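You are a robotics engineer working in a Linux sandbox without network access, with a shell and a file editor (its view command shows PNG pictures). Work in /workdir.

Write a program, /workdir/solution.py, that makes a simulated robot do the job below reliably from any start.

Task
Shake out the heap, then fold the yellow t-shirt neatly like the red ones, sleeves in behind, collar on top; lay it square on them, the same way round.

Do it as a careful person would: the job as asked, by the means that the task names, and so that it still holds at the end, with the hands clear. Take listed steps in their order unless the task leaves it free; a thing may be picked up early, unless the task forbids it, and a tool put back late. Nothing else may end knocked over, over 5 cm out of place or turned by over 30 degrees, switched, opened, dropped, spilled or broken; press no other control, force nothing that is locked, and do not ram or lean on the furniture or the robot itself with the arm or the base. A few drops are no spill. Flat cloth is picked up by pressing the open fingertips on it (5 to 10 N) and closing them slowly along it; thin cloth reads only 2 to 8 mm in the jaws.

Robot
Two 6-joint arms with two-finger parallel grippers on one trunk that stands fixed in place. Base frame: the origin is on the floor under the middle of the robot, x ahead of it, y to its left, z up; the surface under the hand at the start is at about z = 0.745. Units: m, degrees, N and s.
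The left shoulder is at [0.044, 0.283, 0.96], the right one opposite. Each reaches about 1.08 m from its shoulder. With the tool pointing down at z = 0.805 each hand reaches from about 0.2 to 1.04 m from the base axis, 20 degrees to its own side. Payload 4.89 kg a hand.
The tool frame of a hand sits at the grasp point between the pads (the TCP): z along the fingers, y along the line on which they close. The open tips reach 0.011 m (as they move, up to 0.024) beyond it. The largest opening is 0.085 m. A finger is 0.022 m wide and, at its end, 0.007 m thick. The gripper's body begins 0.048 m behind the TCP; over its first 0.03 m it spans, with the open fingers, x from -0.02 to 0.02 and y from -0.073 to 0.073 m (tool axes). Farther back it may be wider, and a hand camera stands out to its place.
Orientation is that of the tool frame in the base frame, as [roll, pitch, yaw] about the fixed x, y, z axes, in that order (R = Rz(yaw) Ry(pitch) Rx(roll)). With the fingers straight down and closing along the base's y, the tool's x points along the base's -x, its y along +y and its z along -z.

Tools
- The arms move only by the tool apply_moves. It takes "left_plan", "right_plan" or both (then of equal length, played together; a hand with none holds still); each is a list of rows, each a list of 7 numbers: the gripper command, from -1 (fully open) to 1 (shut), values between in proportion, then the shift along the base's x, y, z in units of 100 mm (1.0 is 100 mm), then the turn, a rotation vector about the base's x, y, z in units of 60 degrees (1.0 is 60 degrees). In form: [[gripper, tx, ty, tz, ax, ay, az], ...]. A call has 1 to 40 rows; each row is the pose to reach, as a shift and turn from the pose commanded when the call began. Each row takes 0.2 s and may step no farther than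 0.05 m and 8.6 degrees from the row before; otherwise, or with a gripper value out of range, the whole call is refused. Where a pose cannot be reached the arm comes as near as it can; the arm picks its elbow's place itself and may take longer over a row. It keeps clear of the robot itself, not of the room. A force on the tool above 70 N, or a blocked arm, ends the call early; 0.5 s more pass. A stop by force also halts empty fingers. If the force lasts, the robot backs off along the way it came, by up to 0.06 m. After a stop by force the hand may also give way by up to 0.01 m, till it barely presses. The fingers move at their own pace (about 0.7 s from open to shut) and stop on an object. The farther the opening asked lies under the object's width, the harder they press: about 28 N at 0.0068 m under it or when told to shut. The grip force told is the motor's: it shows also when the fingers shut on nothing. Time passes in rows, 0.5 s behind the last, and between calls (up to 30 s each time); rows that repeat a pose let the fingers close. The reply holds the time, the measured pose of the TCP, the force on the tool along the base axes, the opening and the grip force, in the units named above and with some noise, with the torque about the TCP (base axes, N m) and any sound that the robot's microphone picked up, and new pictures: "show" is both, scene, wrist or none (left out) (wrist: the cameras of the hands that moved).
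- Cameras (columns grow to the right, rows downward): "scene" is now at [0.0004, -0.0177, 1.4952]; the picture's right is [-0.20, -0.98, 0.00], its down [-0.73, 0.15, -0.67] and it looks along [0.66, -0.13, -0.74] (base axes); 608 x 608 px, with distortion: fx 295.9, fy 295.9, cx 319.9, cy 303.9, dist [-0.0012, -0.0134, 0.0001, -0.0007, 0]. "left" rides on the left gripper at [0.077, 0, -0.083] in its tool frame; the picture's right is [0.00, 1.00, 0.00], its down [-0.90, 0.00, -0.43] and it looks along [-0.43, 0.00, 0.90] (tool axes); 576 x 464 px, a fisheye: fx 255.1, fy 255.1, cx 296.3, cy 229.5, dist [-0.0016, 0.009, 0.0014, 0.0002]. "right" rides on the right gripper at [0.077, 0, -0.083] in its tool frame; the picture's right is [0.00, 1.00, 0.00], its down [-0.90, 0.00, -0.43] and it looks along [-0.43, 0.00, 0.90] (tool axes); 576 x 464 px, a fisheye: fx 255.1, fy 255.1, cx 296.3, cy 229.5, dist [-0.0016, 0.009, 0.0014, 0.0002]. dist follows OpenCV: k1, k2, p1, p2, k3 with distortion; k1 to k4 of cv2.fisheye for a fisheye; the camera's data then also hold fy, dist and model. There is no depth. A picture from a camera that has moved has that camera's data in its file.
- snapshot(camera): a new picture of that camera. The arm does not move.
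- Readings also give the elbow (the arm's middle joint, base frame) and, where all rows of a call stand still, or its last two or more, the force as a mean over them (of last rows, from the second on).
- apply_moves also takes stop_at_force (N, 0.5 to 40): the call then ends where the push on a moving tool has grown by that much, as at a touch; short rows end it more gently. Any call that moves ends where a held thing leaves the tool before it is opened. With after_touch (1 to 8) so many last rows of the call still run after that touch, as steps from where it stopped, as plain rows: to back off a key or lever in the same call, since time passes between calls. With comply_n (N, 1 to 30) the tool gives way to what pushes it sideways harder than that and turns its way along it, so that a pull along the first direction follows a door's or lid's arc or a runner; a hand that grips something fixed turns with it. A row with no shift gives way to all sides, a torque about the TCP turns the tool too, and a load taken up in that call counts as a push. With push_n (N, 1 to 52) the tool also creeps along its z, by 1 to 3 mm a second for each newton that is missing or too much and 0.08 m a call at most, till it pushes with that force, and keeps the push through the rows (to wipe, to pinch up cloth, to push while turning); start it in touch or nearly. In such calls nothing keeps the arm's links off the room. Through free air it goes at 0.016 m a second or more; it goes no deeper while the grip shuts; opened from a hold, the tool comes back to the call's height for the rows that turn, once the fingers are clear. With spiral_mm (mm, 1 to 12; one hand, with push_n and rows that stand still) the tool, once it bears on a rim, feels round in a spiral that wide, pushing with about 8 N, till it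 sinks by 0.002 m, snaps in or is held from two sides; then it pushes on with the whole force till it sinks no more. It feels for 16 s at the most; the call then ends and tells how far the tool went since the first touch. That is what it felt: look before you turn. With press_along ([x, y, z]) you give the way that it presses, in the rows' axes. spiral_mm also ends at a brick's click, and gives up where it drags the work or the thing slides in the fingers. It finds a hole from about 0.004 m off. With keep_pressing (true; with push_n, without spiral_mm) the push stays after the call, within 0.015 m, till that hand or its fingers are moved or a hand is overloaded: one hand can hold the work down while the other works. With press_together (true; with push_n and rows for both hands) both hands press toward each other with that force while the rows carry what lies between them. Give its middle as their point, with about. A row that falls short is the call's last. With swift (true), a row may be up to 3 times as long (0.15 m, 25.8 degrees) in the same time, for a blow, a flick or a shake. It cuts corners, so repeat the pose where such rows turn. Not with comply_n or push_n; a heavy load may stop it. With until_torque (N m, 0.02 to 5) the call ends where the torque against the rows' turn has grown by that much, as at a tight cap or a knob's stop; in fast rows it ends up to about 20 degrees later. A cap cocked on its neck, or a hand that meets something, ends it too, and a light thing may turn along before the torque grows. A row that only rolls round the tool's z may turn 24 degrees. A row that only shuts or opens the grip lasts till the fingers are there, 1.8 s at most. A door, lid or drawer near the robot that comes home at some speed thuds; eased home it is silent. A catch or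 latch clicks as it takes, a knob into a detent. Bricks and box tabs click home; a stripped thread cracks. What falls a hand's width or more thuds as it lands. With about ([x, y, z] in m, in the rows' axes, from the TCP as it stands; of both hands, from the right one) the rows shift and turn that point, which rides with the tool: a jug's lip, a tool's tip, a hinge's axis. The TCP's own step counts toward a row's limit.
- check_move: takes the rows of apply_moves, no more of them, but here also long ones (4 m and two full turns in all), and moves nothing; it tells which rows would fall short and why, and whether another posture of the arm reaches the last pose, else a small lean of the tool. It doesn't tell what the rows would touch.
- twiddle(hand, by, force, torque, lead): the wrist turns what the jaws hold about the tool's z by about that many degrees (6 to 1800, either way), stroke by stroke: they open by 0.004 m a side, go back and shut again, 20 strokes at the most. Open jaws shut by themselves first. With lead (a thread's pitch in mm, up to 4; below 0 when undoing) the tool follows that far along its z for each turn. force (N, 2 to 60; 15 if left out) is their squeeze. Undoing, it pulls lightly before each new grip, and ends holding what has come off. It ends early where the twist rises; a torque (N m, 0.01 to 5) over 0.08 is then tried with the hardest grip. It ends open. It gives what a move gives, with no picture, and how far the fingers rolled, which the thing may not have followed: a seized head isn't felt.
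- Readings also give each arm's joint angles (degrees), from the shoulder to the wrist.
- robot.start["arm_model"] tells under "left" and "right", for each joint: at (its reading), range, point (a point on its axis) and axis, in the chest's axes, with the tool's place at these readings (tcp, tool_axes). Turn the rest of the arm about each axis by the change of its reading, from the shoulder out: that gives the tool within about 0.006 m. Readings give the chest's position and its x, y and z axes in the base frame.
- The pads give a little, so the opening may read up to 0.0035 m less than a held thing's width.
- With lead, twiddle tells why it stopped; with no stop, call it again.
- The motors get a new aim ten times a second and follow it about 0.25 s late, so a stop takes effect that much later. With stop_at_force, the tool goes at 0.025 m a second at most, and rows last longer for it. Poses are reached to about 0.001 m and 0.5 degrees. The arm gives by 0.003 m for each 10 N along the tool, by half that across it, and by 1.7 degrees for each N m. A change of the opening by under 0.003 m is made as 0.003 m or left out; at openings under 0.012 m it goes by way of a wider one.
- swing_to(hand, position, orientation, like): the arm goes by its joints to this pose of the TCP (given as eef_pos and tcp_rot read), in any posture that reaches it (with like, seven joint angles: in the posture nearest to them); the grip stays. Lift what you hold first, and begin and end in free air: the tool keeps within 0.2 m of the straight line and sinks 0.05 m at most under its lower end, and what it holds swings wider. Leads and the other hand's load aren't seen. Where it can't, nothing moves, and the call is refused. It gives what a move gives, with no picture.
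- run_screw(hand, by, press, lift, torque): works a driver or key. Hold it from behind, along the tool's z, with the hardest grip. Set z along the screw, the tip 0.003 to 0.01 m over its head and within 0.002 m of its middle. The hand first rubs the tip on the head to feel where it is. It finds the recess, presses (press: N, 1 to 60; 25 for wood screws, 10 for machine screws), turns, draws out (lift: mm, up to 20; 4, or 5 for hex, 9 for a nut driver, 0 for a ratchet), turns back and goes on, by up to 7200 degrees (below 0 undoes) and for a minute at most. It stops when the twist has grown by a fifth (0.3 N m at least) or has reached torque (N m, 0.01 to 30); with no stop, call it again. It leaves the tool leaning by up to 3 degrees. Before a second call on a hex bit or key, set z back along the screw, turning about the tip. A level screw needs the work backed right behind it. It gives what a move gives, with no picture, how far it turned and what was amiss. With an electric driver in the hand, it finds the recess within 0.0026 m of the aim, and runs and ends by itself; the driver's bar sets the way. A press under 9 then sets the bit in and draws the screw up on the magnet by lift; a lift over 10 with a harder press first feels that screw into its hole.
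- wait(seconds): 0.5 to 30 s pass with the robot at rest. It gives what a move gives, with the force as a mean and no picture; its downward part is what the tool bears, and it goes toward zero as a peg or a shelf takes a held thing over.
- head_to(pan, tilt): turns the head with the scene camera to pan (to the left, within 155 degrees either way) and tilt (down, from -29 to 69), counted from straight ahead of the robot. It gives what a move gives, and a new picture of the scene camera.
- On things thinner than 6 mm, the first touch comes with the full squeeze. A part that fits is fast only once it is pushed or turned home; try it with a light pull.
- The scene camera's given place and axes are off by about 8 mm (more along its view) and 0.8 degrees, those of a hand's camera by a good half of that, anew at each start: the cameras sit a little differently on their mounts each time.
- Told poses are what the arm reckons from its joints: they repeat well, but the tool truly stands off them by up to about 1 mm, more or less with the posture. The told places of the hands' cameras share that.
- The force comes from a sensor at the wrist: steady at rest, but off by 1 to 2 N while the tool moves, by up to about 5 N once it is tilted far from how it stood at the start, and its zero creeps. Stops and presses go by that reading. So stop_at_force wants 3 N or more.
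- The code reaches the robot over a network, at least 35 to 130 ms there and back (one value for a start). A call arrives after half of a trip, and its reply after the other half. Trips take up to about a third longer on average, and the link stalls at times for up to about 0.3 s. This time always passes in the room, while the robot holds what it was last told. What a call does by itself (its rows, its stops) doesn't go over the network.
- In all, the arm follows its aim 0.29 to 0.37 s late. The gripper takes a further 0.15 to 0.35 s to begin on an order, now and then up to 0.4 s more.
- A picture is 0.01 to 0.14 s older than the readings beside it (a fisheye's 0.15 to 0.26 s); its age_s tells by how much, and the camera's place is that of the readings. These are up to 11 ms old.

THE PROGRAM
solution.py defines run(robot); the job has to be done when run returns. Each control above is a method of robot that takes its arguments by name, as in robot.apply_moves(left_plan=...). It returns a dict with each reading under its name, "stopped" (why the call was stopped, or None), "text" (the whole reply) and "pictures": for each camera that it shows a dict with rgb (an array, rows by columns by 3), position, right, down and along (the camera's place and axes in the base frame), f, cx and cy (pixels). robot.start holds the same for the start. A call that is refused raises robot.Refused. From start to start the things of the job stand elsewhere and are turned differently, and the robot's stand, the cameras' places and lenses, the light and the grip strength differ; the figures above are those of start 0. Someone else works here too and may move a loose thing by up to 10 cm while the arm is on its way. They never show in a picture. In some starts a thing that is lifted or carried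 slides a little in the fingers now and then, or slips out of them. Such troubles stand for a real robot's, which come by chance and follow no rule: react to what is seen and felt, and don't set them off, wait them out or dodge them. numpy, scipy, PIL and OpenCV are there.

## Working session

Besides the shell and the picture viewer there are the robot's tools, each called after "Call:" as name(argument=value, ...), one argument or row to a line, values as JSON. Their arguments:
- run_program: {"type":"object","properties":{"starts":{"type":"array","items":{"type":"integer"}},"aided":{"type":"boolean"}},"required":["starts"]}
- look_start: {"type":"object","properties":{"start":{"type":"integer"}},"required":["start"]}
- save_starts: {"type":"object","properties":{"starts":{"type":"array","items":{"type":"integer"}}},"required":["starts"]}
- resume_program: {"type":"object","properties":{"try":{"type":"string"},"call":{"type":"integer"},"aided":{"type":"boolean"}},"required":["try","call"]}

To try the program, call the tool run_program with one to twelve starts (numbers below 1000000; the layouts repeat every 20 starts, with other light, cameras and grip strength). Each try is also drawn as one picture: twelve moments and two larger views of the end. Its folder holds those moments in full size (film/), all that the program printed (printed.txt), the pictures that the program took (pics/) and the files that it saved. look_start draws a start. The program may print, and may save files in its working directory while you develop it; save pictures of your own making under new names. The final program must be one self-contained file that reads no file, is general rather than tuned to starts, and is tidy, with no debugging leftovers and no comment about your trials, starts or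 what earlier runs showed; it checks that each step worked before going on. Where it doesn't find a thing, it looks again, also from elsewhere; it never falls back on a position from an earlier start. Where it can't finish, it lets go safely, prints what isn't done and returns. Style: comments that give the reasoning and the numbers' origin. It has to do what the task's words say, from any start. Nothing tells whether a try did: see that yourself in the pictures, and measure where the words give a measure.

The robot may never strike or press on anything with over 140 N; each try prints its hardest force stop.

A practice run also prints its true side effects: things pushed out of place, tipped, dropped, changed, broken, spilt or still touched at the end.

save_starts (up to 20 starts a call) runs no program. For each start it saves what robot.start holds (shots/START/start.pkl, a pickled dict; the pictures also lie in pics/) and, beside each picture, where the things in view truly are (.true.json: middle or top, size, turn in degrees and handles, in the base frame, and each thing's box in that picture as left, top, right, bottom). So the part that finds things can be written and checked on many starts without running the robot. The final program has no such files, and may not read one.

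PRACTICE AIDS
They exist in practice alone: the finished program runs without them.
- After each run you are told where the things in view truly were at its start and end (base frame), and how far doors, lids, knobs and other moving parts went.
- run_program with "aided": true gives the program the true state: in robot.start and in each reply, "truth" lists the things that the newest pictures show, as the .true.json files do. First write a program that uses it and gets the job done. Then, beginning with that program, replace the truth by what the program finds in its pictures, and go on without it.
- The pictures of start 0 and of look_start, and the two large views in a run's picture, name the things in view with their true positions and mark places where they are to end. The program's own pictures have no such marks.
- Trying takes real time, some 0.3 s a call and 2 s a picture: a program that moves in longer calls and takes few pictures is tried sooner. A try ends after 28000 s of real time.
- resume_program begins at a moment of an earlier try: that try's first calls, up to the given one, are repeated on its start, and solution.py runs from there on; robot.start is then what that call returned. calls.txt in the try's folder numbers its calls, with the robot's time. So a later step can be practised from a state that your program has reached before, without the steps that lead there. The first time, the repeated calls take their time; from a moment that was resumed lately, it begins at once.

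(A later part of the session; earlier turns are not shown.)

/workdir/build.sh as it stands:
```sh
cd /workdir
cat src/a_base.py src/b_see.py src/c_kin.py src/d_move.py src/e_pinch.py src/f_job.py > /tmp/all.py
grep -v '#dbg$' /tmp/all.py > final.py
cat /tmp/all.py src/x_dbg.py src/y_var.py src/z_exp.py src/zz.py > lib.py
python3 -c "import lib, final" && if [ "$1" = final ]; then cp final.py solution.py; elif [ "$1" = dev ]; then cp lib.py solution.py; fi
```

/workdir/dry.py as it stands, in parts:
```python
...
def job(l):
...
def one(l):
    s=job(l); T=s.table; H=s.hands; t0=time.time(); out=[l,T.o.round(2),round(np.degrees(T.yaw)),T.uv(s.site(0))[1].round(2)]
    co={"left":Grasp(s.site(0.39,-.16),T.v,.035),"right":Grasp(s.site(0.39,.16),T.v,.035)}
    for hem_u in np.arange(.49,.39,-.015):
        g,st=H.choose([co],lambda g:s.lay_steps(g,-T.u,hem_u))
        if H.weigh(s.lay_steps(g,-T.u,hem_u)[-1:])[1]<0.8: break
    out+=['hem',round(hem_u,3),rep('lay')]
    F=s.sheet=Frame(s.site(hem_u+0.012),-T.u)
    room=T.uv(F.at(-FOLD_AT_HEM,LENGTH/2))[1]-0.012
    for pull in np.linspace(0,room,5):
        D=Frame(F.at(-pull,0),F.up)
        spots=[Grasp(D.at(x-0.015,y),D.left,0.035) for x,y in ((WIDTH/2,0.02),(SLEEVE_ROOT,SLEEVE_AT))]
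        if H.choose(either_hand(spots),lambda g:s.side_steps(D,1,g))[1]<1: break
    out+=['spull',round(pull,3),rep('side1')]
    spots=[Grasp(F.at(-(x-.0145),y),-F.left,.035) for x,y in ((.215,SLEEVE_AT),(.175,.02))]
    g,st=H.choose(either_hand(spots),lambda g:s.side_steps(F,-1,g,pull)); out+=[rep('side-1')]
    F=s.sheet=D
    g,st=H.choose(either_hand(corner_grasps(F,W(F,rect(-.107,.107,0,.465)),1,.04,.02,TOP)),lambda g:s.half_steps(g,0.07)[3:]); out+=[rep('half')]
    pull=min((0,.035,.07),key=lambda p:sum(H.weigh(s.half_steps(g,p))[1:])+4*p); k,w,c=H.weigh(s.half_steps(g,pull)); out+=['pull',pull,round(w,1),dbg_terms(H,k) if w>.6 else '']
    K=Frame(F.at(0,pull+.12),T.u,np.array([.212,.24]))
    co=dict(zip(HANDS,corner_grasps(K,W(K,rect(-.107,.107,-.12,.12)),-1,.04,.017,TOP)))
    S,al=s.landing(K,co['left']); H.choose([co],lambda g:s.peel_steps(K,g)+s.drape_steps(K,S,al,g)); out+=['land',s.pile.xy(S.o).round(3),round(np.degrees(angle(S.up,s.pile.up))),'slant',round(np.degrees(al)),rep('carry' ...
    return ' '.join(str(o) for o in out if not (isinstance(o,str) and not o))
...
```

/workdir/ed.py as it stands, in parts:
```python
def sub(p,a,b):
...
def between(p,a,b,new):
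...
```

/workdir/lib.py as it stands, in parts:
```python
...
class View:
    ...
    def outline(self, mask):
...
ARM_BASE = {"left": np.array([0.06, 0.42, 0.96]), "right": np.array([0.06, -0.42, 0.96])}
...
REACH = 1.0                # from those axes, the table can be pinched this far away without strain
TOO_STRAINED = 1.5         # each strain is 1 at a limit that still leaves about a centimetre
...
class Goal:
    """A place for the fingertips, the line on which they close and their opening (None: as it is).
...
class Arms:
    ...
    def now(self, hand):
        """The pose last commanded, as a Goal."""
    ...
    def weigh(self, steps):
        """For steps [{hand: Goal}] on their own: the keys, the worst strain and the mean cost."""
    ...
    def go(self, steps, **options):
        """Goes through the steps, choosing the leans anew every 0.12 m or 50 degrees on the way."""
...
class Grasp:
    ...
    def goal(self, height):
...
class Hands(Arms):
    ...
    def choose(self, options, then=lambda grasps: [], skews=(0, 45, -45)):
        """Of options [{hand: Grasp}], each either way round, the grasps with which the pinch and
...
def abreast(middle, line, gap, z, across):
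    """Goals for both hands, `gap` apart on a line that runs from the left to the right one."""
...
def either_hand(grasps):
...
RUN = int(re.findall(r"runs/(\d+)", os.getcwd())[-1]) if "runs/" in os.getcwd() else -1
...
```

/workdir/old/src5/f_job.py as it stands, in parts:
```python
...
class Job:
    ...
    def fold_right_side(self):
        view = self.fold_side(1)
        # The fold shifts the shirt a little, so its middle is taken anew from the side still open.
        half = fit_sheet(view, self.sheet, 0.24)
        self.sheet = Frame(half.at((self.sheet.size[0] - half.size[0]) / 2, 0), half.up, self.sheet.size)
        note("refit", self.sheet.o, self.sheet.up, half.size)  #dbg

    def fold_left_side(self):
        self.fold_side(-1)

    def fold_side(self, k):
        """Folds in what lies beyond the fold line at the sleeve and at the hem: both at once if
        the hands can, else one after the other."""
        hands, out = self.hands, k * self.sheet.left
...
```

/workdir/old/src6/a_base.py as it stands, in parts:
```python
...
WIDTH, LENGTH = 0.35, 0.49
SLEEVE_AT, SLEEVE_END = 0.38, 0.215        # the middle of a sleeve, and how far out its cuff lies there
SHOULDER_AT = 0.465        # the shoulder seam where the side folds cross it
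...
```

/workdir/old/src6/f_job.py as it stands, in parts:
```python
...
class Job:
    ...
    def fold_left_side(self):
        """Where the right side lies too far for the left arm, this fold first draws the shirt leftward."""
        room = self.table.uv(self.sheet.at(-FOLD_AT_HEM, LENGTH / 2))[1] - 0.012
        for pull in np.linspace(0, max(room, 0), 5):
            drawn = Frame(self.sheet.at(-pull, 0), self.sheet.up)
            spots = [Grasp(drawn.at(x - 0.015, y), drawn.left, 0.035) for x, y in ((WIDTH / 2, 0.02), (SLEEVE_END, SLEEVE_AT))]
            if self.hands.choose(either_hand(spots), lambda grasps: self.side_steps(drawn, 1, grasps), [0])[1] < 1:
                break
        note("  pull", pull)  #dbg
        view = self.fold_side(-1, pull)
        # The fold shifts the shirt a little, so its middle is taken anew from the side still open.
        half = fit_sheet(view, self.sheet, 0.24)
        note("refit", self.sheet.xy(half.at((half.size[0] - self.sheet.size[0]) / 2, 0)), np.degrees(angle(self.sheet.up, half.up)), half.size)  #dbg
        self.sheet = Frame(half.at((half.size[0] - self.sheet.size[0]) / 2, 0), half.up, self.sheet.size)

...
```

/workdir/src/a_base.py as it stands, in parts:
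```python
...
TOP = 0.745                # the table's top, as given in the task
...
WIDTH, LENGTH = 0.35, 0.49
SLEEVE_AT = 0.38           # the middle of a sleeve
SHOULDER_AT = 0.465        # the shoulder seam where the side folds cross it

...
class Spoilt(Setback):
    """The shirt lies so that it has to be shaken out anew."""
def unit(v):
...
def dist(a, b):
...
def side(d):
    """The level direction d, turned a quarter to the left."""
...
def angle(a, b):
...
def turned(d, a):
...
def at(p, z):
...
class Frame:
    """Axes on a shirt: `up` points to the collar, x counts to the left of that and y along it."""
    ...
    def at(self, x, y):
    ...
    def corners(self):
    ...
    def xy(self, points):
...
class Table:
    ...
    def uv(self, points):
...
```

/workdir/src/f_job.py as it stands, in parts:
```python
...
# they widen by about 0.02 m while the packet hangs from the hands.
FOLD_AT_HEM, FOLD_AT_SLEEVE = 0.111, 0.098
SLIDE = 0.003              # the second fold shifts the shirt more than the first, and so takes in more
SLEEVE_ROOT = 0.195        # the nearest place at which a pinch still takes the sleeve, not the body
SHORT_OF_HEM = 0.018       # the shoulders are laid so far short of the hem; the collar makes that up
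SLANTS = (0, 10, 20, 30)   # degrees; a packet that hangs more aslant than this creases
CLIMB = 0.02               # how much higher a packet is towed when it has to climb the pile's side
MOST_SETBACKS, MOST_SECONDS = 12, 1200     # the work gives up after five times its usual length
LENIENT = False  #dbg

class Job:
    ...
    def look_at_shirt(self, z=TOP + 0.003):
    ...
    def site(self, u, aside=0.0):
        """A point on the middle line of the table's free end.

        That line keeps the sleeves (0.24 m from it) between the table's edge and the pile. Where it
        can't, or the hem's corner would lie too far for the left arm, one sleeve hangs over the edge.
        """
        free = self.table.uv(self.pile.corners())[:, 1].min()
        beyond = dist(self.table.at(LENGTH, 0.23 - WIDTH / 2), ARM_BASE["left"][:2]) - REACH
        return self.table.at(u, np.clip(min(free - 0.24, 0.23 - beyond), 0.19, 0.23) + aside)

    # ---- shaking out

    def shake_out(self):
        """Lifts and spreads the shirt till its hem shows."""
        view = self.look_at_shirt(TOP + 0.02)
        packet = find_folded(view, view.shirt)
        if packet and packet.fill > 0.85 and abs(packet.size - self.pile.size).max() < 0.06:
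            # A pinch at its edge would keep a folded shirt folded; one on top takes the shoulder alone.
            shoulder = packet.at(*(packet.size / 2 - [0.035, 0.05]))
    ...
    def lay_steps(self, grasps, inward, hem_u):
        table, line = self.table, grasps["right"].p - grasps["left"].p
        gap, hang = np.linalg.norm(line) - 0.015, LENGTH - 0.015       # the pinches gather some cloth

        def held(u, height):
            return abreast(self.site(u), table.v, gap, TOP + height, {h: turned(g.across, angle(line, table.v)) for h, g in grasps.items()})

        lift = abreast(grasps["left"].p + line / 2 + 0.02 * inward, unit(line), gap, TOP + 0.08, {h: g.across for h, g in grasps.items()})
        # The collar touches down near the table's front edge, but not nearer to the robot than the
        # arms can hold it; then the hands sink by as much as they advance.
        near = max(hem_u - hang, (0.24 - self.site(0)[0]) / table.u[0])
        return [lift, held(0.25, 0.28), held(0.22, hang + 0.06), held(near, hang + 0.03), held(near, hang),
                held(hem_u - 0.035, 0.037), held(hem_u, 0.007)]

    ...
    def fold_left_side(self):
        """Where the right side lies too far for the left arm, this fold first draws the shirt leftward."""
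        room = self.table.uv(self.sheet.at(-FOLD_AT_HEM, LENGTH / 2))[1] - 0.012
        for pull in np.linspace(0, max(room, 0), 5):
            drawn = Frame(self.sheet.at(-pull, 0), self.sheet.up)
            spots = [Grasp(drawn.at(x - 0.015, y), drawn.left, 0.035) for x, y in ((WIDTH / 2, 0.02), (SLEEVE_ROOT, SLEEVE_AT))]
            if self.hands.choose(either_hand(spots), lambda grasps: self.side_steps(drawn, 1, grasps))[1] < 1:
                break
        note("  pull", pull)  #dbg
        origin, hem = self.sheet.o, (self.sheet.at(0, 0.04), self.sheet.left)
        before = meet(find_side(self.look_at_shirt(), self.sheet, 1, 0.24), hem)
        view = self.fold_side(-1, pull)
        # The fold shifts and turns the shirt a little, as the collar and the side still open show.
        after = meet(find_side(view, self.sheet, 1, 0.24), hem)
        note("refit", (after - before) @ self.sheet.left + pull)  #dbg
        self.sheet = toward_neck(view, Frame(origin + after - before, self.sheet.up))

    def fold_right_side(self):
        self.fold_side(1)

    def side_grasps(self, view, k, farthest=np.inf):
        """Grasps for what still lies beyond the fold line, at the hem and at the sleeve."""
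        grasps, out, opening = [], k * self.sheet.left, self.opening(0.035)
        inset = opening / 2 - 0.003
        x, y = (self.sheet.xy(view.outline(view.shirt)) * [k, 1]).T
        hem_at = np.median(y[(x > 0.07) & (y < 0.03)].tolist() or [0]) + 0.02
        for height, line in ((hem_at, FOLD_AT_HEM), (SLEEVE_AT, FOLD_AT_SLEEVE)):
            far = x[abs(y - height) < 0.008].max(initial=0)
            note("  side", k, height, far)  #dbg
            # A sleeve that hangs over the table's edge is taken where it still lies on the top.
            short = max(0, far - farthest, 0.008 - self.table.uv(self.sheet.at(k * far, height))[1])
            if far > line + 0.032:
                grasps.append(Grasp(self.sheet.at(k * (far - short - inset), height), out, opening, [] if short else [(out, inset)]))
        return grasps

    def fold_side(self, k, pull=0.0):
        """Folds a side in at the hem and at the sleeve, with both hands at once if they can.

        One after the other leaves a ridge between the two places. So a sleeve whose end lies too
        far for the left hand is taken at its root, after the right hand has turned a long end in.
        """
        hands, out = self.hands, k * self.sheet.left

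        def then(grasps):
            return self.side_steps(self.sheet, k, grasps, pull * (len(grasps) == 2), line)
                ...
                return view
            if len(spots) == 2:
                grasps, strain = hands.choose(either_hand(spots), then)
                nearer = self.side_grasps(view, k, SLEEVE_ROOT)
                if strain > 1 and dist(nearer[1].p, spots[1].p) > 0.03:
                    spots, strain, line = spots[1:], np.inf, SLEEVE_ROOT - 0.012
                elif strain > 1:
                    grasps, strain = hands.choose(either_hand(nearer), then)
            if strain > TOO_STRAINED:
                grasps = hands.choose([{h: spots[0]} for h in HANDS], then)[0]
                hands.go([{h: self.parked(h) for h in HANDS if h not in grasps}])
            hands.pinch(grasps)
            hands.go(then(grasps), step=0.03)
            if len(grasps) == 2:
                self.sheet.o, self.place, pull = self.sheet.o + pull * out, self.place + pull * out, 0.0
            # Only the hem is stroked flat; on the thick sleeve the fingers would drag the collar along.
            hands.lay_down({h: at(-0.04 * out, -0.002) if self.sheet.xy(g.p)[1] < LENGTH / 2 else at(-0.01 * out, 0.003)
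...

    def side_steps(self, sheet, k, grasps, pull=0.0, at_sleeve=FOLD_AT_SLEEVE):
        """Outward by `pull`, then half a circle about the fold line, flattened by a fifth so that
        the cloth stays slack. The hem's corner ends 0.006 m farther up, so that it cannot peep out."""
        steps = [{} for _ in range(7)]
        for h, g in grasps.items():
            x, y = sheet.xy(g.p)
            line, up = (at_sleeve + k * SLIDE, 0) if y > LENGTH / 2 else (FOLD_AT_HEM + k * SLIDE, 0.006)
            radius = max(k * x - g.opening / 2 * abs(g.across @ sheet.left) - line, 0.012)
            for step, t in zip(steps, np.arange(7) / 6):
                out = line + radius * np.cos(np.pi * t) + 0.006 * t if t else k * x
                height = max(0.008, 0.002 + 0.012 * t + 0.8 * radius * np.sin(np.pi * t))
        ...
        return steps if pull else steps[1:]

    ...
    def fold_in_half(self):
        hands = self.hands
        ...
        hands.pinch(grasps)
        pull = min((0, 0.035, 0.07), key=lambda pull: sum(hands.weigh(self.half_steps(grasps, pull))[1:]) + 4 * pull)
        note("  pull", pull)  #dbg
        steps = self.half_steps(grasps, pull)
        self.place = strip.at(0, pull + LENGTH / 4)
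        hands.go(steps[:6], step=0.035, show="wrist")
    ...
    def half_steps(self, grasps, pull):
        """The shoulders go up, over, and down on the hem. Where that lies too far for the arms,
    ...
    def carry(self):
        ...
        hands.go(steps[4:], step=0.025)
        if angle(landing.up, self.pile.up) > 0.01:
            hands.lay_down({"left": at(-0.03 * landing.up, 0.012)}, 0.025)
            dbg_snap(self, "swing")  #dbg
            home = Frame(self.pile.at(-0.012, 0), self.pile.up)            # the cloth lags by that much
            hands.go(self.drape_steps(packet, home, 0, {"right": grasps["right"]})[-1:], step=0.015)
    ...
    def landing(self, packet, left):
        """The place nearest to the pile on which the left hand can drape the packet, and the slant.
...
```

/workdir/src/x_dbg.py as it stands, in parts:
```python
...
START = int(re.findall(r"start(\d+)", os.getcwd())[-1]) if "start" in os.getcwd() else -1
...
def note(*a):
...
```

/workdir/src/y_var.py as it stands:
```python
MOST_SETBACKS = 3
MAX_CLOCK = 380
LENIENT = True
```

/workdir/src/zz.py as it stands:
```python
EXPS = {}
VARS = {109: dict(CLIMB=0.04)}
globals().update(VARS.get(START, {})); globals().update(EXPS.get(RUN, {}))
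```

View /workdir/v/a.jpg

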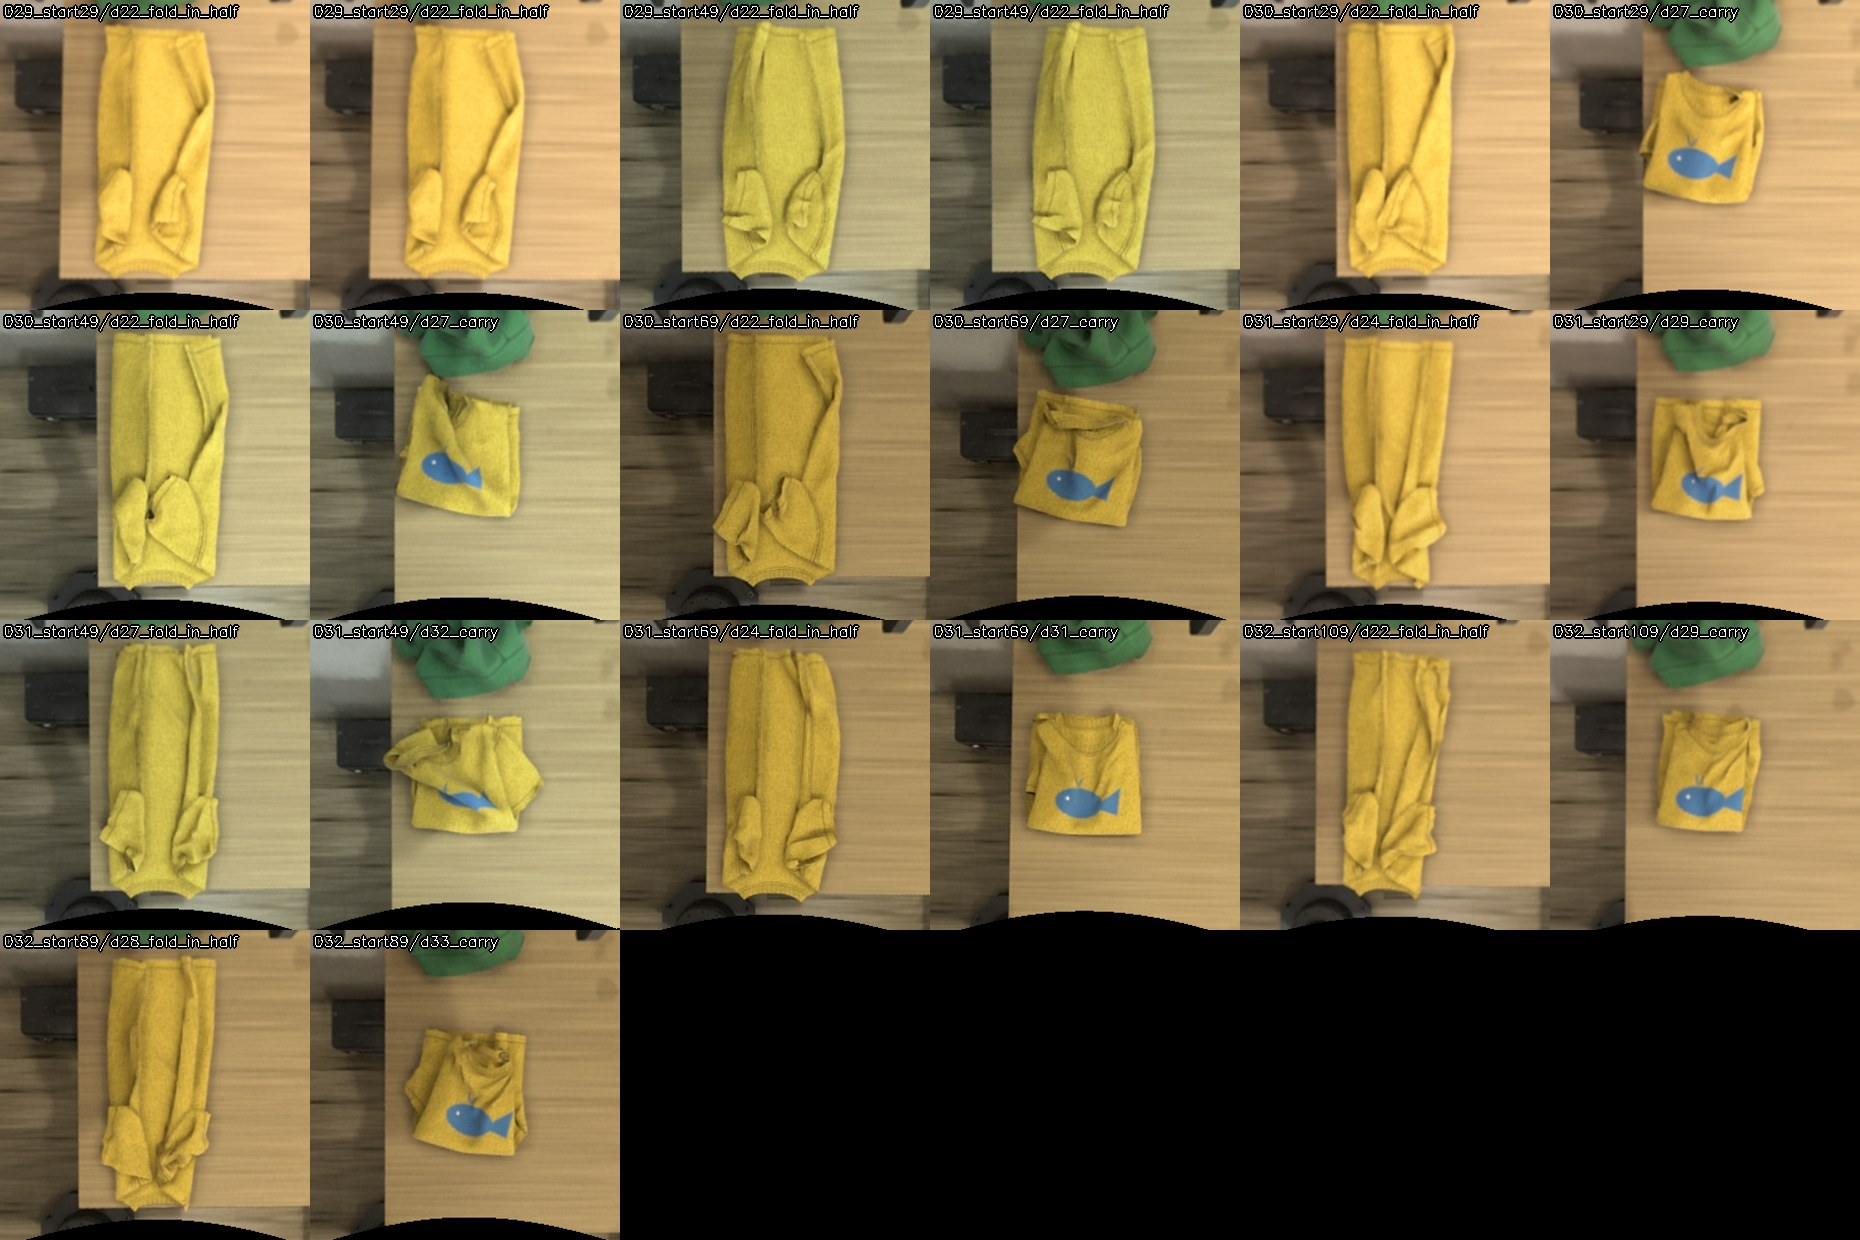

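```bash
cd /workdir && mkdir -p old/src7 && cp src/*.py old/src7/ && python3 dry.py $(seq 0 19) 2>&1 | cut -c1-260; grep -H "^flat" runs/03[12]*/log.txt | cut -c1-120
```

```text
0 [0.35 0.11] 0 0.23 hem 0.49 spull 0.0 pull 0 0.0 land [0. 0.] 0 slant 10 t 5.4
1 [0.45 0.22] 0 0.23 hem 0.49 spull 0.0 pull 0 0.0 land [0. 0.] 0 slant 20 t 5.3
2 [0.4  0.08] 0 0.2 hem 0.49 spull 0.0 pull 0 0.0 land [0. 0.] 0 slant 30 carry 0.9 {'lspan': (0.9, 5)} skew 0.0 t 5.1
3 [0.4  0.07] -1 0.23 hem 0.49 spull 0.0 pull 0 0.0 land [0.007 0.007] 4 slant 20 carry 1.0 {'ltop': (0.8, 9)} skew 0.0 t 5.1
4 [0.23 0.11] 0 0.23 hem 0.49 spull 0.0 pull 0 0.0 land [0. 0.] 0 slant 30 t 5.1
5 [0.3  0.16] 0 0.22 hem 0.49 spull 0.0 pull 0 0.0 land [0. 0.] 0 slant 0 t 5.1
6 [0.39 0.17] 0 0.23 hem 0.49 spull 0.0 pull 0 0.0 land [0. 0.] 0 slant 10 t 5.3
7 [0.35 0.21] 0 0.21 hem 0.49 spull 0.0 pull 0 0.0 land [0. 0.] 0 slant 0 t 5.2
8 [0.19 0.17] 0 0.23 hem 0.49 spull 0.0 pull 0 0.0 land [0. 0.] 0 slant 0 t 5.4
9 [ 0.44 -0.18] 0 0.19 hem 0.46 spull 0.05 side1 0.5 {'lspan': (0.4, 1)} skew -0.8 pull 0 0.2 land [0.285 0.007] 0 slant 10 t 20.9
10 [0.24 0.41] 0 0.23 hem 0.49 spull 0.0 side-1 0.8 {'crowd': (0.5, 0)} skew 0.0 pull 0 0.0 land [0. 0.] 0 slant 0 t 5.2
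11 [0.4  0.18] 0 0.23 hem 0.49 spull 0.0 pull 0 0.0 land [0. 0.] 0 slant 10 t 5.3
12 [0.19 0.06] 0 0.23 hem 0.49 spull 0.0 pull 0 0.0 land [0. 0.] 0 slant 30 t 5.1
13 [0.26 0.12] 0 0.23 hem 0.49 spull 0.0 pull 0 0.0 land [0. 0.] 0 slant 10 t 5.4
14 [0.35 0.32] 0 0.23 hem 0.49 spull 0.0 pull 0 0.0 land [0. 0.] 0 slant 0 t 5.2
15 [0.45 0.06] 0 0.23 hem 0.49 spull 0.0 pull 0 0.0 land [ 0.087 -0.022] 0 slant 30 carry 0.9 {'lspan': (0.9, 5)} skew 0.0 t 5.9
16 [ 0.37 -0.1 ] 45 0.22 hem 0.49 spull 0.0 side1 0.5 {'lshelf': (0.4, 3), 'lspan': (0.5, 4)} skew -0.8 pull 0 0.1 land [0.034 0.031] 16 slant 20 carry 1.0 {'ltop': (0.8, 9)} skew 0.0 t 8.1
17 [0.4  0.02] 0 0.23 hem 0.49 spull 0.0 side1 0.7 {'crowd': (0.6, 0)} skew 0.0 pull 0 0.0 land [ 0.009 -0.005] 0 slant 30 carry 0.9 {'lspan': (0.6, 5), 'ltop': (0.4, 9)} skew 0.0 t 5.6
18 [ 0.37 -0.1 ] 45 0.23 hem 0.49 spull 0.0 side1 0.8 {'lspan': (0.7, 1), 'lshelf': (0.6, 4)} skew -0.8 pull 0 0.1 land [0.013 0.013] 8 slant 30 carry 0.9 {'lspan': (0.5, 9), 'ltop': (0.4, 9)} skew 0.0 t 7.9
19 [0.45 0.12] 0 0.22 hem 0.49 spull 0.0 pull 0 0.0 land [0. 0.] 0 slant 10 t 5.3
runs/031_start21/log.txt:flat [0.95, 0.016] [-0.998, -0.065] [0.356, 0.504] 0.182
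runs/031_start22/log.txt:flat [0.895, -0.141] [-0.999, -0.041] [0.351, 0.489] 0.173
runs/031_start24/log.txt:flat [0.739, -0.105] [-1.0, -0.02] [0.347, 0.49] 0.169
runs/031_start25/log.txt:flat [0.796, -0.073] [-0.999, -0.04] [0.351, 0.499] 0.173
runs/031_start28/log.txt:flat [0.699, -0.074] [-1.0, 0.016] [0.349, 0.488] 0.17
runs/031_start29/log.txt:flat [0.926, -0.366] [-1.0, 0.004] [0.352, 0.488] 0.174
runs/031_start35/log.txt:flat [0.932, -0.155] [-1.0, -0.008] [0.353, 0.495] 0.175
runs/031_start36/log.txt:flat [0.877, 0.094] [-0.71, -0.704] [0.362, 0.499] 0.181
runs/031_start37/log.txt:flat [0.889, -0.207] [-1.0, -0.024] [0.35, 0.496] 0.176
runs/031_start38/log.txt:flat [0.885, 0.095] [-0.709, -0.706] [0.358, 0.496] 0.178
runs/031_start49/log.txt:flat [0.921, -0.381] [-1.0, 0.017] [0.358, 0.493] 0.18
runs/031_start69/log.txt:flat [0.923, -0.375] [-1.0, 0.008] [0.352, 0.487] 0.174
runs/032_start109/log.txt:flat [0.904, -0.387] [-0.999, 0.047] [0.343, 0.483] 0.165
runs/032_start40/log.txt:flat [0.829, -0.113] [-1.0, -0.012] [0.349, 0.493] 0.173
runs/032_start43/log.txt:flat [0.875, -0.158] [-0.999, -0.04] [0.339, 0.477] 0.162
runs/032_start46/log.txt:flat [0.89, -0.058] [-1.0, 0.008] [0.356, 0.489] 0.177
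runs/032_start47/log.txt:flat [0.841, -0.01] [-1.0, -0.017] [0.352, 0.493] 0.174
runs/032_start50/log.txt:flat [0.738, 0.194] [-1.0, -0.011] [0.351, 0.497] 0.173
runs/032_start51/log.txt:flat [0.889, -0.061] [-1.0, -0.007] [0.352, 0.496] 0.176
runs/032_start52/log.txt:flat [0.687, -0.157] [-1.0, 0.011] [0.353, 0.492] 0.174
runs/032_start53/log.txt:flat [0.75, -0.084] [-0.997, -0.08] [0.351, 0.495] 0.177
runs/032_start76/log.txt:flat [0.892, 0.095] [-0.688, -0.726] [0.356, 0.495] 0.178
runs/032_start78/log.txt:flat [0.884, 0.09] [-0.724, -0.689] [0.35, 0.488] 0.17
runs/032_start89/log.txt:flat [0.94, -0.368] [-1.0, 0.03] [0.355, 0.499] 0.178
```

```bash
cd /workdir && for r in 030_start38 030_start56 031_start36 031_start38 032_start76 032_start78 031_start37 030_start29; do echo == $r; awk '/STEP fold_left_side/,/STEP fold_in_half/' runs/$r/log.txt | grep -E "choice|pull|side 1 0.38" | cut -c1-120; done
```

```text
== 030_start38
  choice 12.309 9.475 ['left', 'right'] {'lspan': (9.5, 1)} skew 0.0
  choice 7.415 5.56 ['left', 'right'] {'lspan': (5.6, 1)} skew 0.0
  choice 3.778 2.688 ['left', 'right'] {'lspan': (2.7, 1)} skew 0.0
  choice 1.445 0.852 ['left', 'right'] {'lspan': (0.9, 1)} skew 0.0
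  pull 0.083
  choice 0.449 0.265 ['left', 'right'] {} skew 0.0
  side 1 0.38 0.241
  choice 2.308 0.984 ['left', 'right'] {'lshelf': (1.0, 0)} skew -0.8
  side 1 0.38 0.077
== 030_start56
  choice 13.25 10.185 ['left', 'right'] {'lspan': (10.2, 1)} skew 0.0
  choice 8.043 6.044 ['left', 'right'] {'lspan': (6.0, 1)} skew 0.0
  choice 4.163 2.984 ['left', 'right'] {'lspan': (3.0, 1)} skew 0.0
  choice 1.702 0.997 ['left', 'right'] {'lspan': (1.0, 0)} skew 0.0
  pull 0.085
  choice 0.426 0.228 ['left', 'right'] {} skew 0.0
  side 1 0.38 0.26
  choice 2.318 1.473 ['left', 'right'] {'lspan': (1.5, 1)} skew 0.0
  side 1 0.38 0.088
== 031_start36
  choice 1.889 0.576 ['left', 'right'] {'lspan': (0.3, 1), 'lshelf': (0.5, 4)} skew -0.8
  pull 0.0
  choice 0.575 0.126 ['left', 'right'] {} skew 0.0
  choice 1.936 0.576 ['left', 'right'] {'lspan': (0.3, 1), 'lshelf': (0.5, 4)} skew -0.8
  pull 0.0
  choice 0.561 0.086 ['left', 'right'] {} skew 0.0
  side 1 0.38 0.212
  choice 2.024 0.673 ['left', 'right'] {'lshelf': (0.6, 0)} skew -0.8
  side 1 0.38 0.038
== 031_start38
  choice 1.996 0.607 ['left', 'right'] {'lspan': (0.5, 1), 'lshelf': (0.5, 4)} skew -0.8
  pull 0.0
  choice 0.63 0.162 ['left', 'right'] {} skew 0.0
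  side 1 0.38 0.213
  choice 1.971 0.603 ['left', 'right'] {'lshelf': (0.5, 3), 'lspan': (0.5, 4)} skew -0.8
  side 1 0.38 0.078
== 032_start76
  choice 2.568 1.051 ['left', 'right'] {'lspan': (1.0, 1), 'lshelf': (0.6, 4)} skew -0.8
  choice 1.913 0.612 ['left', 'right'] {'lshelf': (0.6, 0), 'lspan': (0.5, 3)} skew -0.8
  pull 0.029
  choice 0.58 0.151 ['left', 'right'] {} skew 0.0
  side 1 0.38 0.232
  choice 2.025 0.695 ['left', 'right'] {'lshelf': (0.7, 0), 'lspan': (0.4, 3)} skew -0.8
  side 1 0.38 0.232
  side 1 0.38 0.108
== 032_start78
  choice 1.861 0.577 ['left', 'right'] {'lspan': (0.5, 1)} skew -0.8
  pull 0.0
  choice 0.441 0.055 ['left', 'right'] {} skew 0.0
  side 1 0.38 0.205
  choice 1.822 0.527 ['left', 'right'] {'lshelf': (0.4, 4)} skew -0.8
  side 1 0.38 0.205
  side 1 0.38 0.101
== 031_start37
  choice 0.72 0.528 ['left', 'right'] {'crowd': (0.5, 0)} skew 0.0
  pull 0.0
  choice 0.037 0.004 ['left', 'right'] {} skew 0.0
  side 1 0.38 0.209
  choice 0.856 0.634 ['left', 'right'] {'crowd': (0.5, 0)} skew 0.0
  side 1 0.38 0.103
== 030_start29
  choice 25.447 19.918 ['left', 'right'] {'lspan': (19.9, 1)} skew 0.0
  choice 20.595 16.131 ['left', 'right'] {'lspan': (16.1, 1)} skew 0.0
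  choice 16.315 12.749 ['left', 'right'] {'lspan': (12.7, 1)} skew 0.0
  choice 12.562 9.771 ['left', 'right'] {'lspan': (9.8, 1)} skew 0.0
  choice 9.311 7.193 ['left', 'right'] {'lspan': (7.2, 1)} skew 0.0
  pull 0.07
  choice 0.101 0.014 ['left', 'right'] {} skew 0.0
  side 1 0.38 0.251
  choice 5.014 3.194 ['left', 'right'] {'lspan': (2.5, 1), 'ltop': (0.7, 1)} skew -0.8
  choice 0.001 0.0 ['right'] {} skew 0.0
  side 1 0.38 0.251
  choice 0.001 0.0 ['right'] {} skew 0.0
  side 1 0.38 0.099
```

```bash
cd /workdir && for r in 029 030 031 032; do python3 carry.py $r 2>/dev/null| cut -c1-230; done | head -60; cat src/b_see.py | sed -n 1,400p | grep -n "^def \|^class " 
```

```text
029_20 .223x.237 n-.003 p-.002 o.007 <[.0,.0] sw0 sl2.0> .255x.237 n+.006 p+.004 o.008 off.037 [.006,.003];
029_21 .220x.243 n+.021 p+.009 o.006 <[.0,.0] sw0 sl3.0> .235x.237 n+.009 p-.007 o.009 off.027 [.014,.003];
029_22 .211x.233 n-.012 p-.002 o.004 <[.005,-.009] sw-0 sl3.0> .223x.236 n+.013 p-.002 o.009 off.024 [.011,-.007];
029_23 .208x.242 n+.015 p+.010 o.007 <[.005,-.0] sw-2 sl2.0> .235x.237 n+.009 p-.004 o.01 off.03 [.013,.005];
029_24 .202x.231 n-.004 p+.005 o.006 <[.0,.0] sw0 sl3.0> .220x.232 n+.006 p-.007 o.007 off.019 [.009,.002];
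029_35 .209x.235 n+.002 p+.002 o.002 <[.041,-.044] sw0 sl3.0> .188x.233 n+.014 p+.010 o.006 off.076 [.049,-.037]; .220x.236 n-.004 p-.001 o.004 off.022 [.005,-.018];
029_36 .233x.235 n+.004 p+.007 o.006 <[.049,.012] sw-5 sl1.0> .226x.225 n+.029 p+.028 o.007 off.048 [.04,.008]; .226x.226 n+.028 p+.028 o.007 off.048 [.04,.009];
029_55 .216x.246 n+.006 p+.002 o.014 <[.02,-.022] sw-0 sl4.0> .220x.225 n+.014 p+.004 o.007 off.056 [.026,-.038]; .218x.226 n+.014 p+.004 o.006 off.058 [.027,-.039]; .213x.235 n+.004 p+.003 o.007 off.031 [.026,-.009]; .231x.230 n-
029_75 .207x.238 n+.013 p+.007 o.007 <[.01,-.011] sw-2 sl48.0> .211x.228 n+.009 p+.004 o.007 off.051 [.036,-.023]; .240x.221 n-.012 p-.007 o.011 off.031 [.014,-.014];
030_20 .206x.240 n+.018 p+.010 o.012 <[.0,.0] sw-0 sl1.0> .225x.238 n+.020 p+.002 o.007 off.02 [.008,.004];
030_22 .212x.239 n-.008 p+.009 o.003 <[.029,-.007] sw-0 sl3.0> .205x.232 n+.009 p+.012 o.002 off.048 [.037,-.008]; .221x.231 n-.006 p+.004 o.006 off.014 [.006,-.003];
030_23 .204x.234 n+.016 p+.013 o.004 <[.012,.007] sw-4 sl2.0> .201x.236 n+.027 p+.011 o.007 off.018 [.008,.003];
030_29 .222x.232 n+.009 p+.002 o.008 <[.285,.004] sw-0 sl1.0> .225x.231 n+.010 p+.000 o.004 <[.3,.003] sw0 sl1.0>
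030_37 .219x.234 n+.020 p+.014 o.007 <[.012,.007] sw-4 sl3.0> .224x.232 n+.036 p+.014 o.007 off.037 [.016,-.0]; .220x.231 n+.021 p+.012 o.008 off.023 [.006,.001];
030_38 .215x.242 n+.006 p+.006 o.011 <[.012,.007] sw-4 sl3.0> .246x.237 n-.011 p-.015 o.01 off.047 [.022,-.004]; .251x.228 n-.018 p-.023 o.013 off.027 [.004,.001];
030_49 .242x.235 n+.048 p+.022 o.016
030_55 .216x.233 n-.017 p+.002 o.009 <[.078,-.02] sw0 sl3.0> .193x.234 n+.011 p+.006 o.004 off.104 [.084,-.03]; .219x.233 n-.005 p+.001 o.004 off.019 [.009,-.002];
030_56 .211x.244 n+.030 p+.015 o.005 <[.043,.031] sw-16 sl2.0> .227x.231 n+.018 p-.005 o.009 off.044 [.029,-.006]; .227x.231 n+.016 p-.004 o.009 off.042 [.027,-.007];
030_69 .239x.238 n-.014 p-.001 o.013
031_21 .218x.237 n+.015 p+.013 o.004 <[.0,.0] sw0 sl3.0> .241x.240 n+.016 p-.005 o.01 off.035 [.017,.0]; .241x.239 n+.003 p-.010 o.014 off.018 [-.001,.001];
031_22 .205x.234 n+.018 p+.004 o.007 <[.029,-.007] sw0 sl3.0> .204x.236 n+.029 p+.017 o.004 off.05 [.038,-.006]; .224x.233 n+.013 p+.006 o.006 off.017 [.007,-.0];
031_24 .212x.228 n+.020 p+.013 o.011 <[.0,.0] sw0 sl3.0> .222x.234 n+.021 p+.007 o.007 off.024 [.008,.003];
031_25 .212x.247 n+.005 p+.006 o.019
031_28 .223x.222 n-.000 p+.011 o.008 <[.0,.0] sw-0 sl.0> .228x.233 n+.023 p+.013 o.005 off.016 [.001,-.001];
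031_29 .211x.233 n-.030 p-.007 o.008 <[.3,.003] sw-0 sl1.0> .212x.240 n-.014 p+.007 o.014 off.314 [.303,.004]; .215x.226 n-.013 p-.008 o.008 off.021 [.011,-.002];
031_35 .214x.233 n-.012 p+.007 o.011 <[.087,-.022] sw-0 sl3.0> .196x.230 n+.015 p+.007 o.006 off.123 [.094,-.031]; .220x.231 n-.001 p+.004 o.008 off.026 [.018,-.004]; .231x.229 n-.008 p+.001 o.004 off.021 [.007,-.002];
031_36 .210x.229 n+.015 p+.008 o.007 <[.068,.016] sw0 sl1.0> .220x.227 n+.016 p+.029 o.008 off.088 [.062,.008]; .222x.231 n+.003 p+.017 o.009 off.031 [.026,.003]; .227x.230 n-.003 p+.000 o.005 off.013 [.006,-.003];
031_37 .224x.238 n+.015 p+.012 o.005 <[.008,-.005] sw0 sl3.0> .215x.235 n+.020 p+.015 o.003 off.032 [.018,.001]; .213x.233 n+.019 p+.013 o.006 off.028 [.013,-.001];
031_38 .220x.240 n+.002 p-.001 o.013 <[.0,.0] sw0 sl3.0> .236x.236 n-.007 p-.010 o.008 off.031 [.014,-.001];
031_49 .277x.227 n+.047 p-.004 o.02
031_69 .223x.234 n-.005 p-.002 o.004 <[.285,-.0] sw-0 sl2.0> .221x.236 n-.018 p-.000 o.005 off.309 [.295,.001]; .232x.223 n-.030 p-.004 o.004 off.022 [-.002,.006];
032_109 .193x.228 n-.015 p-.002 o.004 <[.3,-.002] sw-0 sl1.0> .192x.228 n-.007 p-.007 o.008 off.327 [.314,.001]; .199x.221 n-.029 p-.013 o.004 off.011 [.007,.003]; .199x.225 n-.028 p-.009 o.004 off.007 [.004,.003];
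032_40 .203x.230 n-.003 p+.004 o.005 <[.0,.0] sw-0 sl1.0> .213x.232 n+.007 p+.007 o.005 off.007 [-.001,.004]; .212x.234 n+.005 p+.007 o.007 off.006 [-.001,.001];
032_43 .200x.230 n+.003 p-.002 o.002 <[.007,.007] sw-4 sl2.0> .194x.236 n+.006 p-.003 o.004 off.015 [-.011,.006]; .193x.236 n+.006 p-.004 o.005 off.016 [-.011,.003];
032_46 .210x.240 n+.001 p+.008 o.002 <[.0,.0] sw-0 sl1.0> .213x.242 n+.007 p+.010 o.006 off.014 [.001,.005]; .207x.246 n+.004 p+.009 o.006 off.014 [.002,.004];
032_47 .203x.232 n+.012 p+.006 o.004 <[.0,.0] sw0 sl.0> .215x.232 n+.017 p+.012 o.006 off.019 [.003,.002]; .215x.234 n+.015 p+.013 o.005 off.019 [.001,.001];
032_50 .198x.238 n-.014 p+.004 o.0 <[.0,.0] sw-0 sl.0> .218x.234 n-.007 p+.014 o.007 off.024 [-.012,.008]; .219x.237 n-.004 p+.012 o.007 off.026 [-.012,-.002];
032_51 .200x.234 n+.003 p+.010 o.007 <[.0,.0] sw0 sl1.0> .205x.231 n+.006 p+.003 o.002 off.005 [.002,.003]; .206x.233 n+.005 p+.003 o.004 off.004 [.003,.0];
032_52 .206x.233 n-.006 p-.000 o.008 <[.0,.0] sw-0 sl3.0> .215x.237 n-.010 p-.008 o.004 off.015 [.007,.001]; .214x.238 n-.014 p-.008 o.003 off.015 [.006,-.004];
032_53 .203x.243 n-.002 p-.002 o.013 <[.0,.0] sw-0 sl1.0> .200x.241 n+.002 p-.002 o.003 off.011 [-.003,.006]; .200x.243 n+.001 p-.002 o.002 off.011 [-.001,.004];
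032_76 .232x.223 n+.035 p+.000 o.012
032_78 .200x.228 n-.010 p+.003 o.004 <[.013,.013] sw-8 sl3.0> .204x.232 n-.000 p-.007 o.007 off.007 [.005,-.001]; .204x.237 n-.002 p-.005 o.006 off.01 [.005,-.002];
032_89 .222x.237 n-.032 p-.016 o.012 <[.3,-.004] sw-0 sl1.0> .245x.249 n-.020 p-.014 o.016
6:def project(cam, points):
28:def disc(r):
32:def opened(mask, r):
36:def closed(mask, r):
40:def grown(mask, r):
44:def largest(mask):
51:def tints(rgb):
57:def colour_cast(cam):
67:class View:
116:def find_table(cams, heap):
154:def end_of(points, d, depth=0.025):
160:def find_tips(view):
173:def fit_line(points):
186:def meet(a, b):
190:def find_hem(view):
219:def find_side(view, axes, k, reach):
227:def fit_sheet(view, guess, reach):
238:def toward_neck(view, sheet):
247:def find_edge(cam, p, out, within, z=TOP):
261:def find_folded(view, mask):
286:def track_pile(cam, z, pile, shape):
```

```bash
cd /workdir && python3 - <<'E'
from ed import *
sub('f_job.py','FOLD_AT_HEM, FOLD_AT_SLEEVE = 0.111, 0.098','FOLD_AT_HEM, FOLD_AT_SLEEVE = 0.113, 0.099')
sub('f_job.py','SLEEVE_ROOT = 0.195        # the nearest place at which a pinch still takes the sleeve, not the body\n','')
sub('a_base.py','SLEEVE_AT = 0.38           # the middle of a sleeve','SLEEVE_AT = 0.38           # the middle of a sleeve\nSLEEVE_END = 0.215         # how far it reaches from the shirt\'s middle; its last 0.05 m curl under')
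sub('f_job.py','CLIMB = 0.02 ','CLIMB = 0.04 ')
between('f_job.py','        That line keeps the sleeves','    # ---- shaking out','''        That line keeps the sleeves (0.1 m from the front) between the table's edge and the pile;
        where it can't, one hangs over the edge. Toward the back it veers to the left if the hem's
        corner would else lie too far for the left arm.
        """
        free = self.table.uv(self.pile.corners())[:, 1].min()
        beyond = dist(self.table.at(LENGTH, 0.23 - WIDTH / 2), ARM_BASE["left"][:2]) - REACH
        at_sleeves = np.clip(free - 0.24, 0.19, 0.23)
        at_hem = np.clip(0.23 - beyond, 0.19, at_sleeves)
        return self.table.at(u, at_sleeves + (at_hem - at_sleeves) * (u - 0.1) / (LENGTH - 0.1) + aside)

''')
sub('f_job.py','''        gap, hang = np.linalg.norm(line) - 0.015, LENGTH - 0.015       # the pinches gather some cloth

        def held(u, height):
            return abreast(self.site(u), table.v, gap, TOP + height, {h: turned(g.across, angle(line, table.v)) for h, g in grasps.items()})
''','''        gap, hang = np.linalg.norm(line) - 0.015, LENGTH - 0.015       # the pinches gather some cloth
        laid = side(unit(self.site(0) - self.site(LENGTH)))

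        def held(u, height):
            return abreast(self.site(u), laid, gap, TOP + height, {h: turned(g.across, angle(line, laid)) for h, g in grasps.items()})
''')
sub('f_job.py','room = self.table.uv(self.sheet.at(-FOLD_AT_HEM, LENGTH / 2))[1] - 0.012','room = min(self.table.uv(self.sheet.at(-FOLD_AT_HEM, y))[1] for y in (0, SHOULDER_AT)) - 0.01')
sub('f_job.py','(SLEEVE_ROOT, SLEEVE_AT))]','(SLEEVE_END, SLEEVE_AT))]')
sub('f_job.py','''        self.fold_side(1)
''','''        view = self.fold_side(1)
        # A side that was folded in two goes leaves a kink standing between them. Shut fingers brush
        # it over, passing above the fold itself, which is 0.015 m high.
        x, y = self.sheet.xy(view.outline(view.shirt)).T
        kink = np.argmax(x * (y < 0.3))
        note("  kink", x[kink], y[kink])  #dbg
        if not BRUSH: return  #dbg
        if x[kink] > FOLD_AT_HEM + 0.008:
            path = ((x[kink] + 0.03, 0.07), (x[kink] + 0.03, 0.016), (0.08, 0.016), (0.04, 0.04))
            across = self.hands.now("right").across
            self.hands.go([{"right": Goal(at(self.sheet.at(out, y[kink]), TOP + height), across, 0.02)} for out, height in path])
''')
sub('f_job.py','def side_grasps(self, view, k, farthest=np.inf):','def side_grasps(self, view, k):')
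sub('f_job.py','short = max(0, far - farthest, 0.008','short = max(0, 0.008')
between('f_job.py','        """Folds a side in at the hem and at the sleeve, with','            if strain > TOO_STRAINED:','''        """Folds a side in at the hem and at the sleeve: with both hands at once, if they can."""
        hands, out = self.hands, k * self.sheet.left

        def then(grasps):
            return self.side_steps(self.sheet, k, grasps, pull * (len(grasps) == 2))

        for _ in range(5):
            view = self.look_at_shirt()
            spots, strain = self.side_grasps(view, k), np.inf
            if not spots:
                return view
            if len(spots) == 2:
                grasps, strain = hands.choose(either_hand(spots), then)
''')
sub('f_job.py','pull=0.0, at_sleeve=FOLD_AT_SLEEVE):','pull=0.0):')
sub('f_job.py','(at_sleeve + k * SLIDE, 0)','(FOLD_AT_SLEEVE + k * SLIDE, 0)')
sub('f_job.py','''        pull = min((0, 0.035, 0.07), key=lambda pull: sum(hands.weigh(self.half_steps(grasps, pull))[1:]) + 4 * pull)
        note("  pull", pull)  #dbg
        steps = self.half_steps(grasps, pull)
''','''        # Fingers that have to lean far to reach the hem would scoop the shoulder up as they leave.
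        for pull in (0, 0.035, 0.07, 0.105):
            steps = self.half_steps(grasps, pull)
            keys, strain, _ = hands.weigh(steps)
            if strain < 1 and max(np.linalg.norm(goal.lean) for goal in keys[-1].values()) < 20:
                break
        note("  pull", pull, strain, [g.lean for g in keys[-1].values()])  #dbg
''')
sub('f_job.py','''        if angle(landing.up, self.pile.up) > 0.01:
''','''        swing = angle(landing.up, self.pile.up)
        if swing > 0.01:
''')
sub('f_job.py','''home = Frame(self.pile.at(-0.012, 0), self.pile.up)            # the cloth lags by that much''','''home = Frame(self.pile.at(-0.09 * swing, 0), self.pile.up)     # the cloth lags by that much''')
sub('f_job.py','''                    step()
''','''                    step()
                    dbg_force(self)  #dbg
''')
sub('f_job.py','LENIENT = False  #dbg','LENIENT, BRUSH, FORCE = False, True, None  #dbg')
open('src/x_dbg.py','a').write('''def dbg_force(job):
    global FORCE
    if job.step == FORCE:
        FORCE = None; raise Spoilt("forced")
''')
open('src/y_var.py','w').write('MAX_CLOCK = 640\n')
open('src/zz.py','w').write('''EXPS = {}
VARS = {169: dict(BRUSH=False), 189: dict(BRUSH=False), 54: dict(FORCE="pat_flat"), 95: dict(FORCE="carry"), 59: dict(FORCE="fold_in_half"), 65: dict(FORCE="fold_in_half"), 60: dict(FORCE="fold_right_side")}
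globals().update(VARS.get(START, {})); globals().update(EXPS.get(RUN, {}))
''')
s=open('dry.py').read()
s=s.replace("room=T.uv(F.at(-FOLD_AT_HEM,LENGTH/2))[1]-0.012","room=min(T.uv(F.at(-FOLD_AT_HEM,y))[1] for y in (0,SHOULDER_AT))-0.01").replace("SLEEVE_ROOT","SLEEVE_END").replace("Frame(s.site(hem_u+0.012),-T.u)","Frame(s.site(hem_u+0.012),s.site(0)-s.site(.4))")
s=s.replace("    pull=min((0,.035,.07),key=lambda p:sum(H.weigh(s.half_steps(g,p))[1:])+4*p); k,w,c=H.weigh(s.half_steps(g,pull)); out+=['pull',pull,round(w,1),","    for pull in (0,.035,.07,.105):\n        k,w,c=H.weigh(s.half_steps(g,pull))\n        if w<1 and max(np.linalg.norm(q.lean) for q in k[-1].values())<20: break\n    out+=['pull',pull,round(w,1),[int(np.linalg.norm(q.lean)) for q in k[-1].values()],")
open('dry.py','w').write(s)
E
sh build.sh dev && python3 dry.py 9 16 18 15 1 19 17 3 2>&1 | cut -c1-300
```

```text
9 [ 0.44 -0.18] 0 0.24 hem 0.49 lay 0.8 {'lspan': (0.7, 8)} skew 0.0 spull 0.066 side1 4.8 {'lspan': (4.1, 1), 'ltop': (0.7, 1)} skew -0.8 pull 0.105 0.1 [16, 0] land [0.285 0.007] 0 slant 10 t 22.0
16 [ 0.37 -0.1 ] 45 0.22 hem 0.49 spull 0.0 side1 0.6 {'lshelf': (0.4, 0), 'lspan': (0.6, 4)} skew -0.8 pull 0.105 0.0 [16, 0] land [0.034 0.031] 16 slant 20 carry 1.0 {'ltop': (0.8, 9)} skew 0.0 t 7.9
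18 [ 0.37 -0.1 ] 45 0.23 hem 0.49 spull 0.0 side1 0.8 {'lspan': (0.7, 1), 'lshelf': (0.6, 4)} skew -0.8 pull 0.105 0.0 [16, 0] land [0.013 0.013] 8 slant 30 carry 0.9 {'lspan': (0.5, 9), 'ltop': (0.4, 9)} skew 0.0 t 7.7
15 [0.45 0.06] 0 0.23 hem 0.49 spull 0.0 pull 0.035 0.0 [16, 0] land [ 0.087 -0.022] 0 slant 30 carry 0.9 {'lspan': (0.9, 5)} skew 0.0 t 5.6
1 [0.45 0.22] 0 0.23 hem 0.49 spull 0.0 pull 0 0.0 [8, 8] land [0. 0.] 0 slant 20 t 5.3
19 [0.45 0.12] 0 0.22 hem 0.49 spull 0.0 pull 0 0.0 [16, 0] land [0. 0.] 0 slant 10 t 5.1
17 [0.4  0.02] 0 0.23 hem 0.49 spull 0.0 side1 0.7 {'crowd': (0.5, 0)} skew 0.0 pull 0 0.0 [16, 0] land [ 0.009 -0.005] 0 slant 30 carry 0.9 {'lspan': (0.6, 5), 'ltop': (0.4, 9)} skew 0.0 t 5.3
3 [0.4  0.07] -1 0.23 hem 0.49 spull 0.0 pull 0 0.0 [16, 0] land [0.007 0.007] 4 slant 20 carry 1.0 {'ltop': (0.8, 9)} skew 0.0 t 5.2
```

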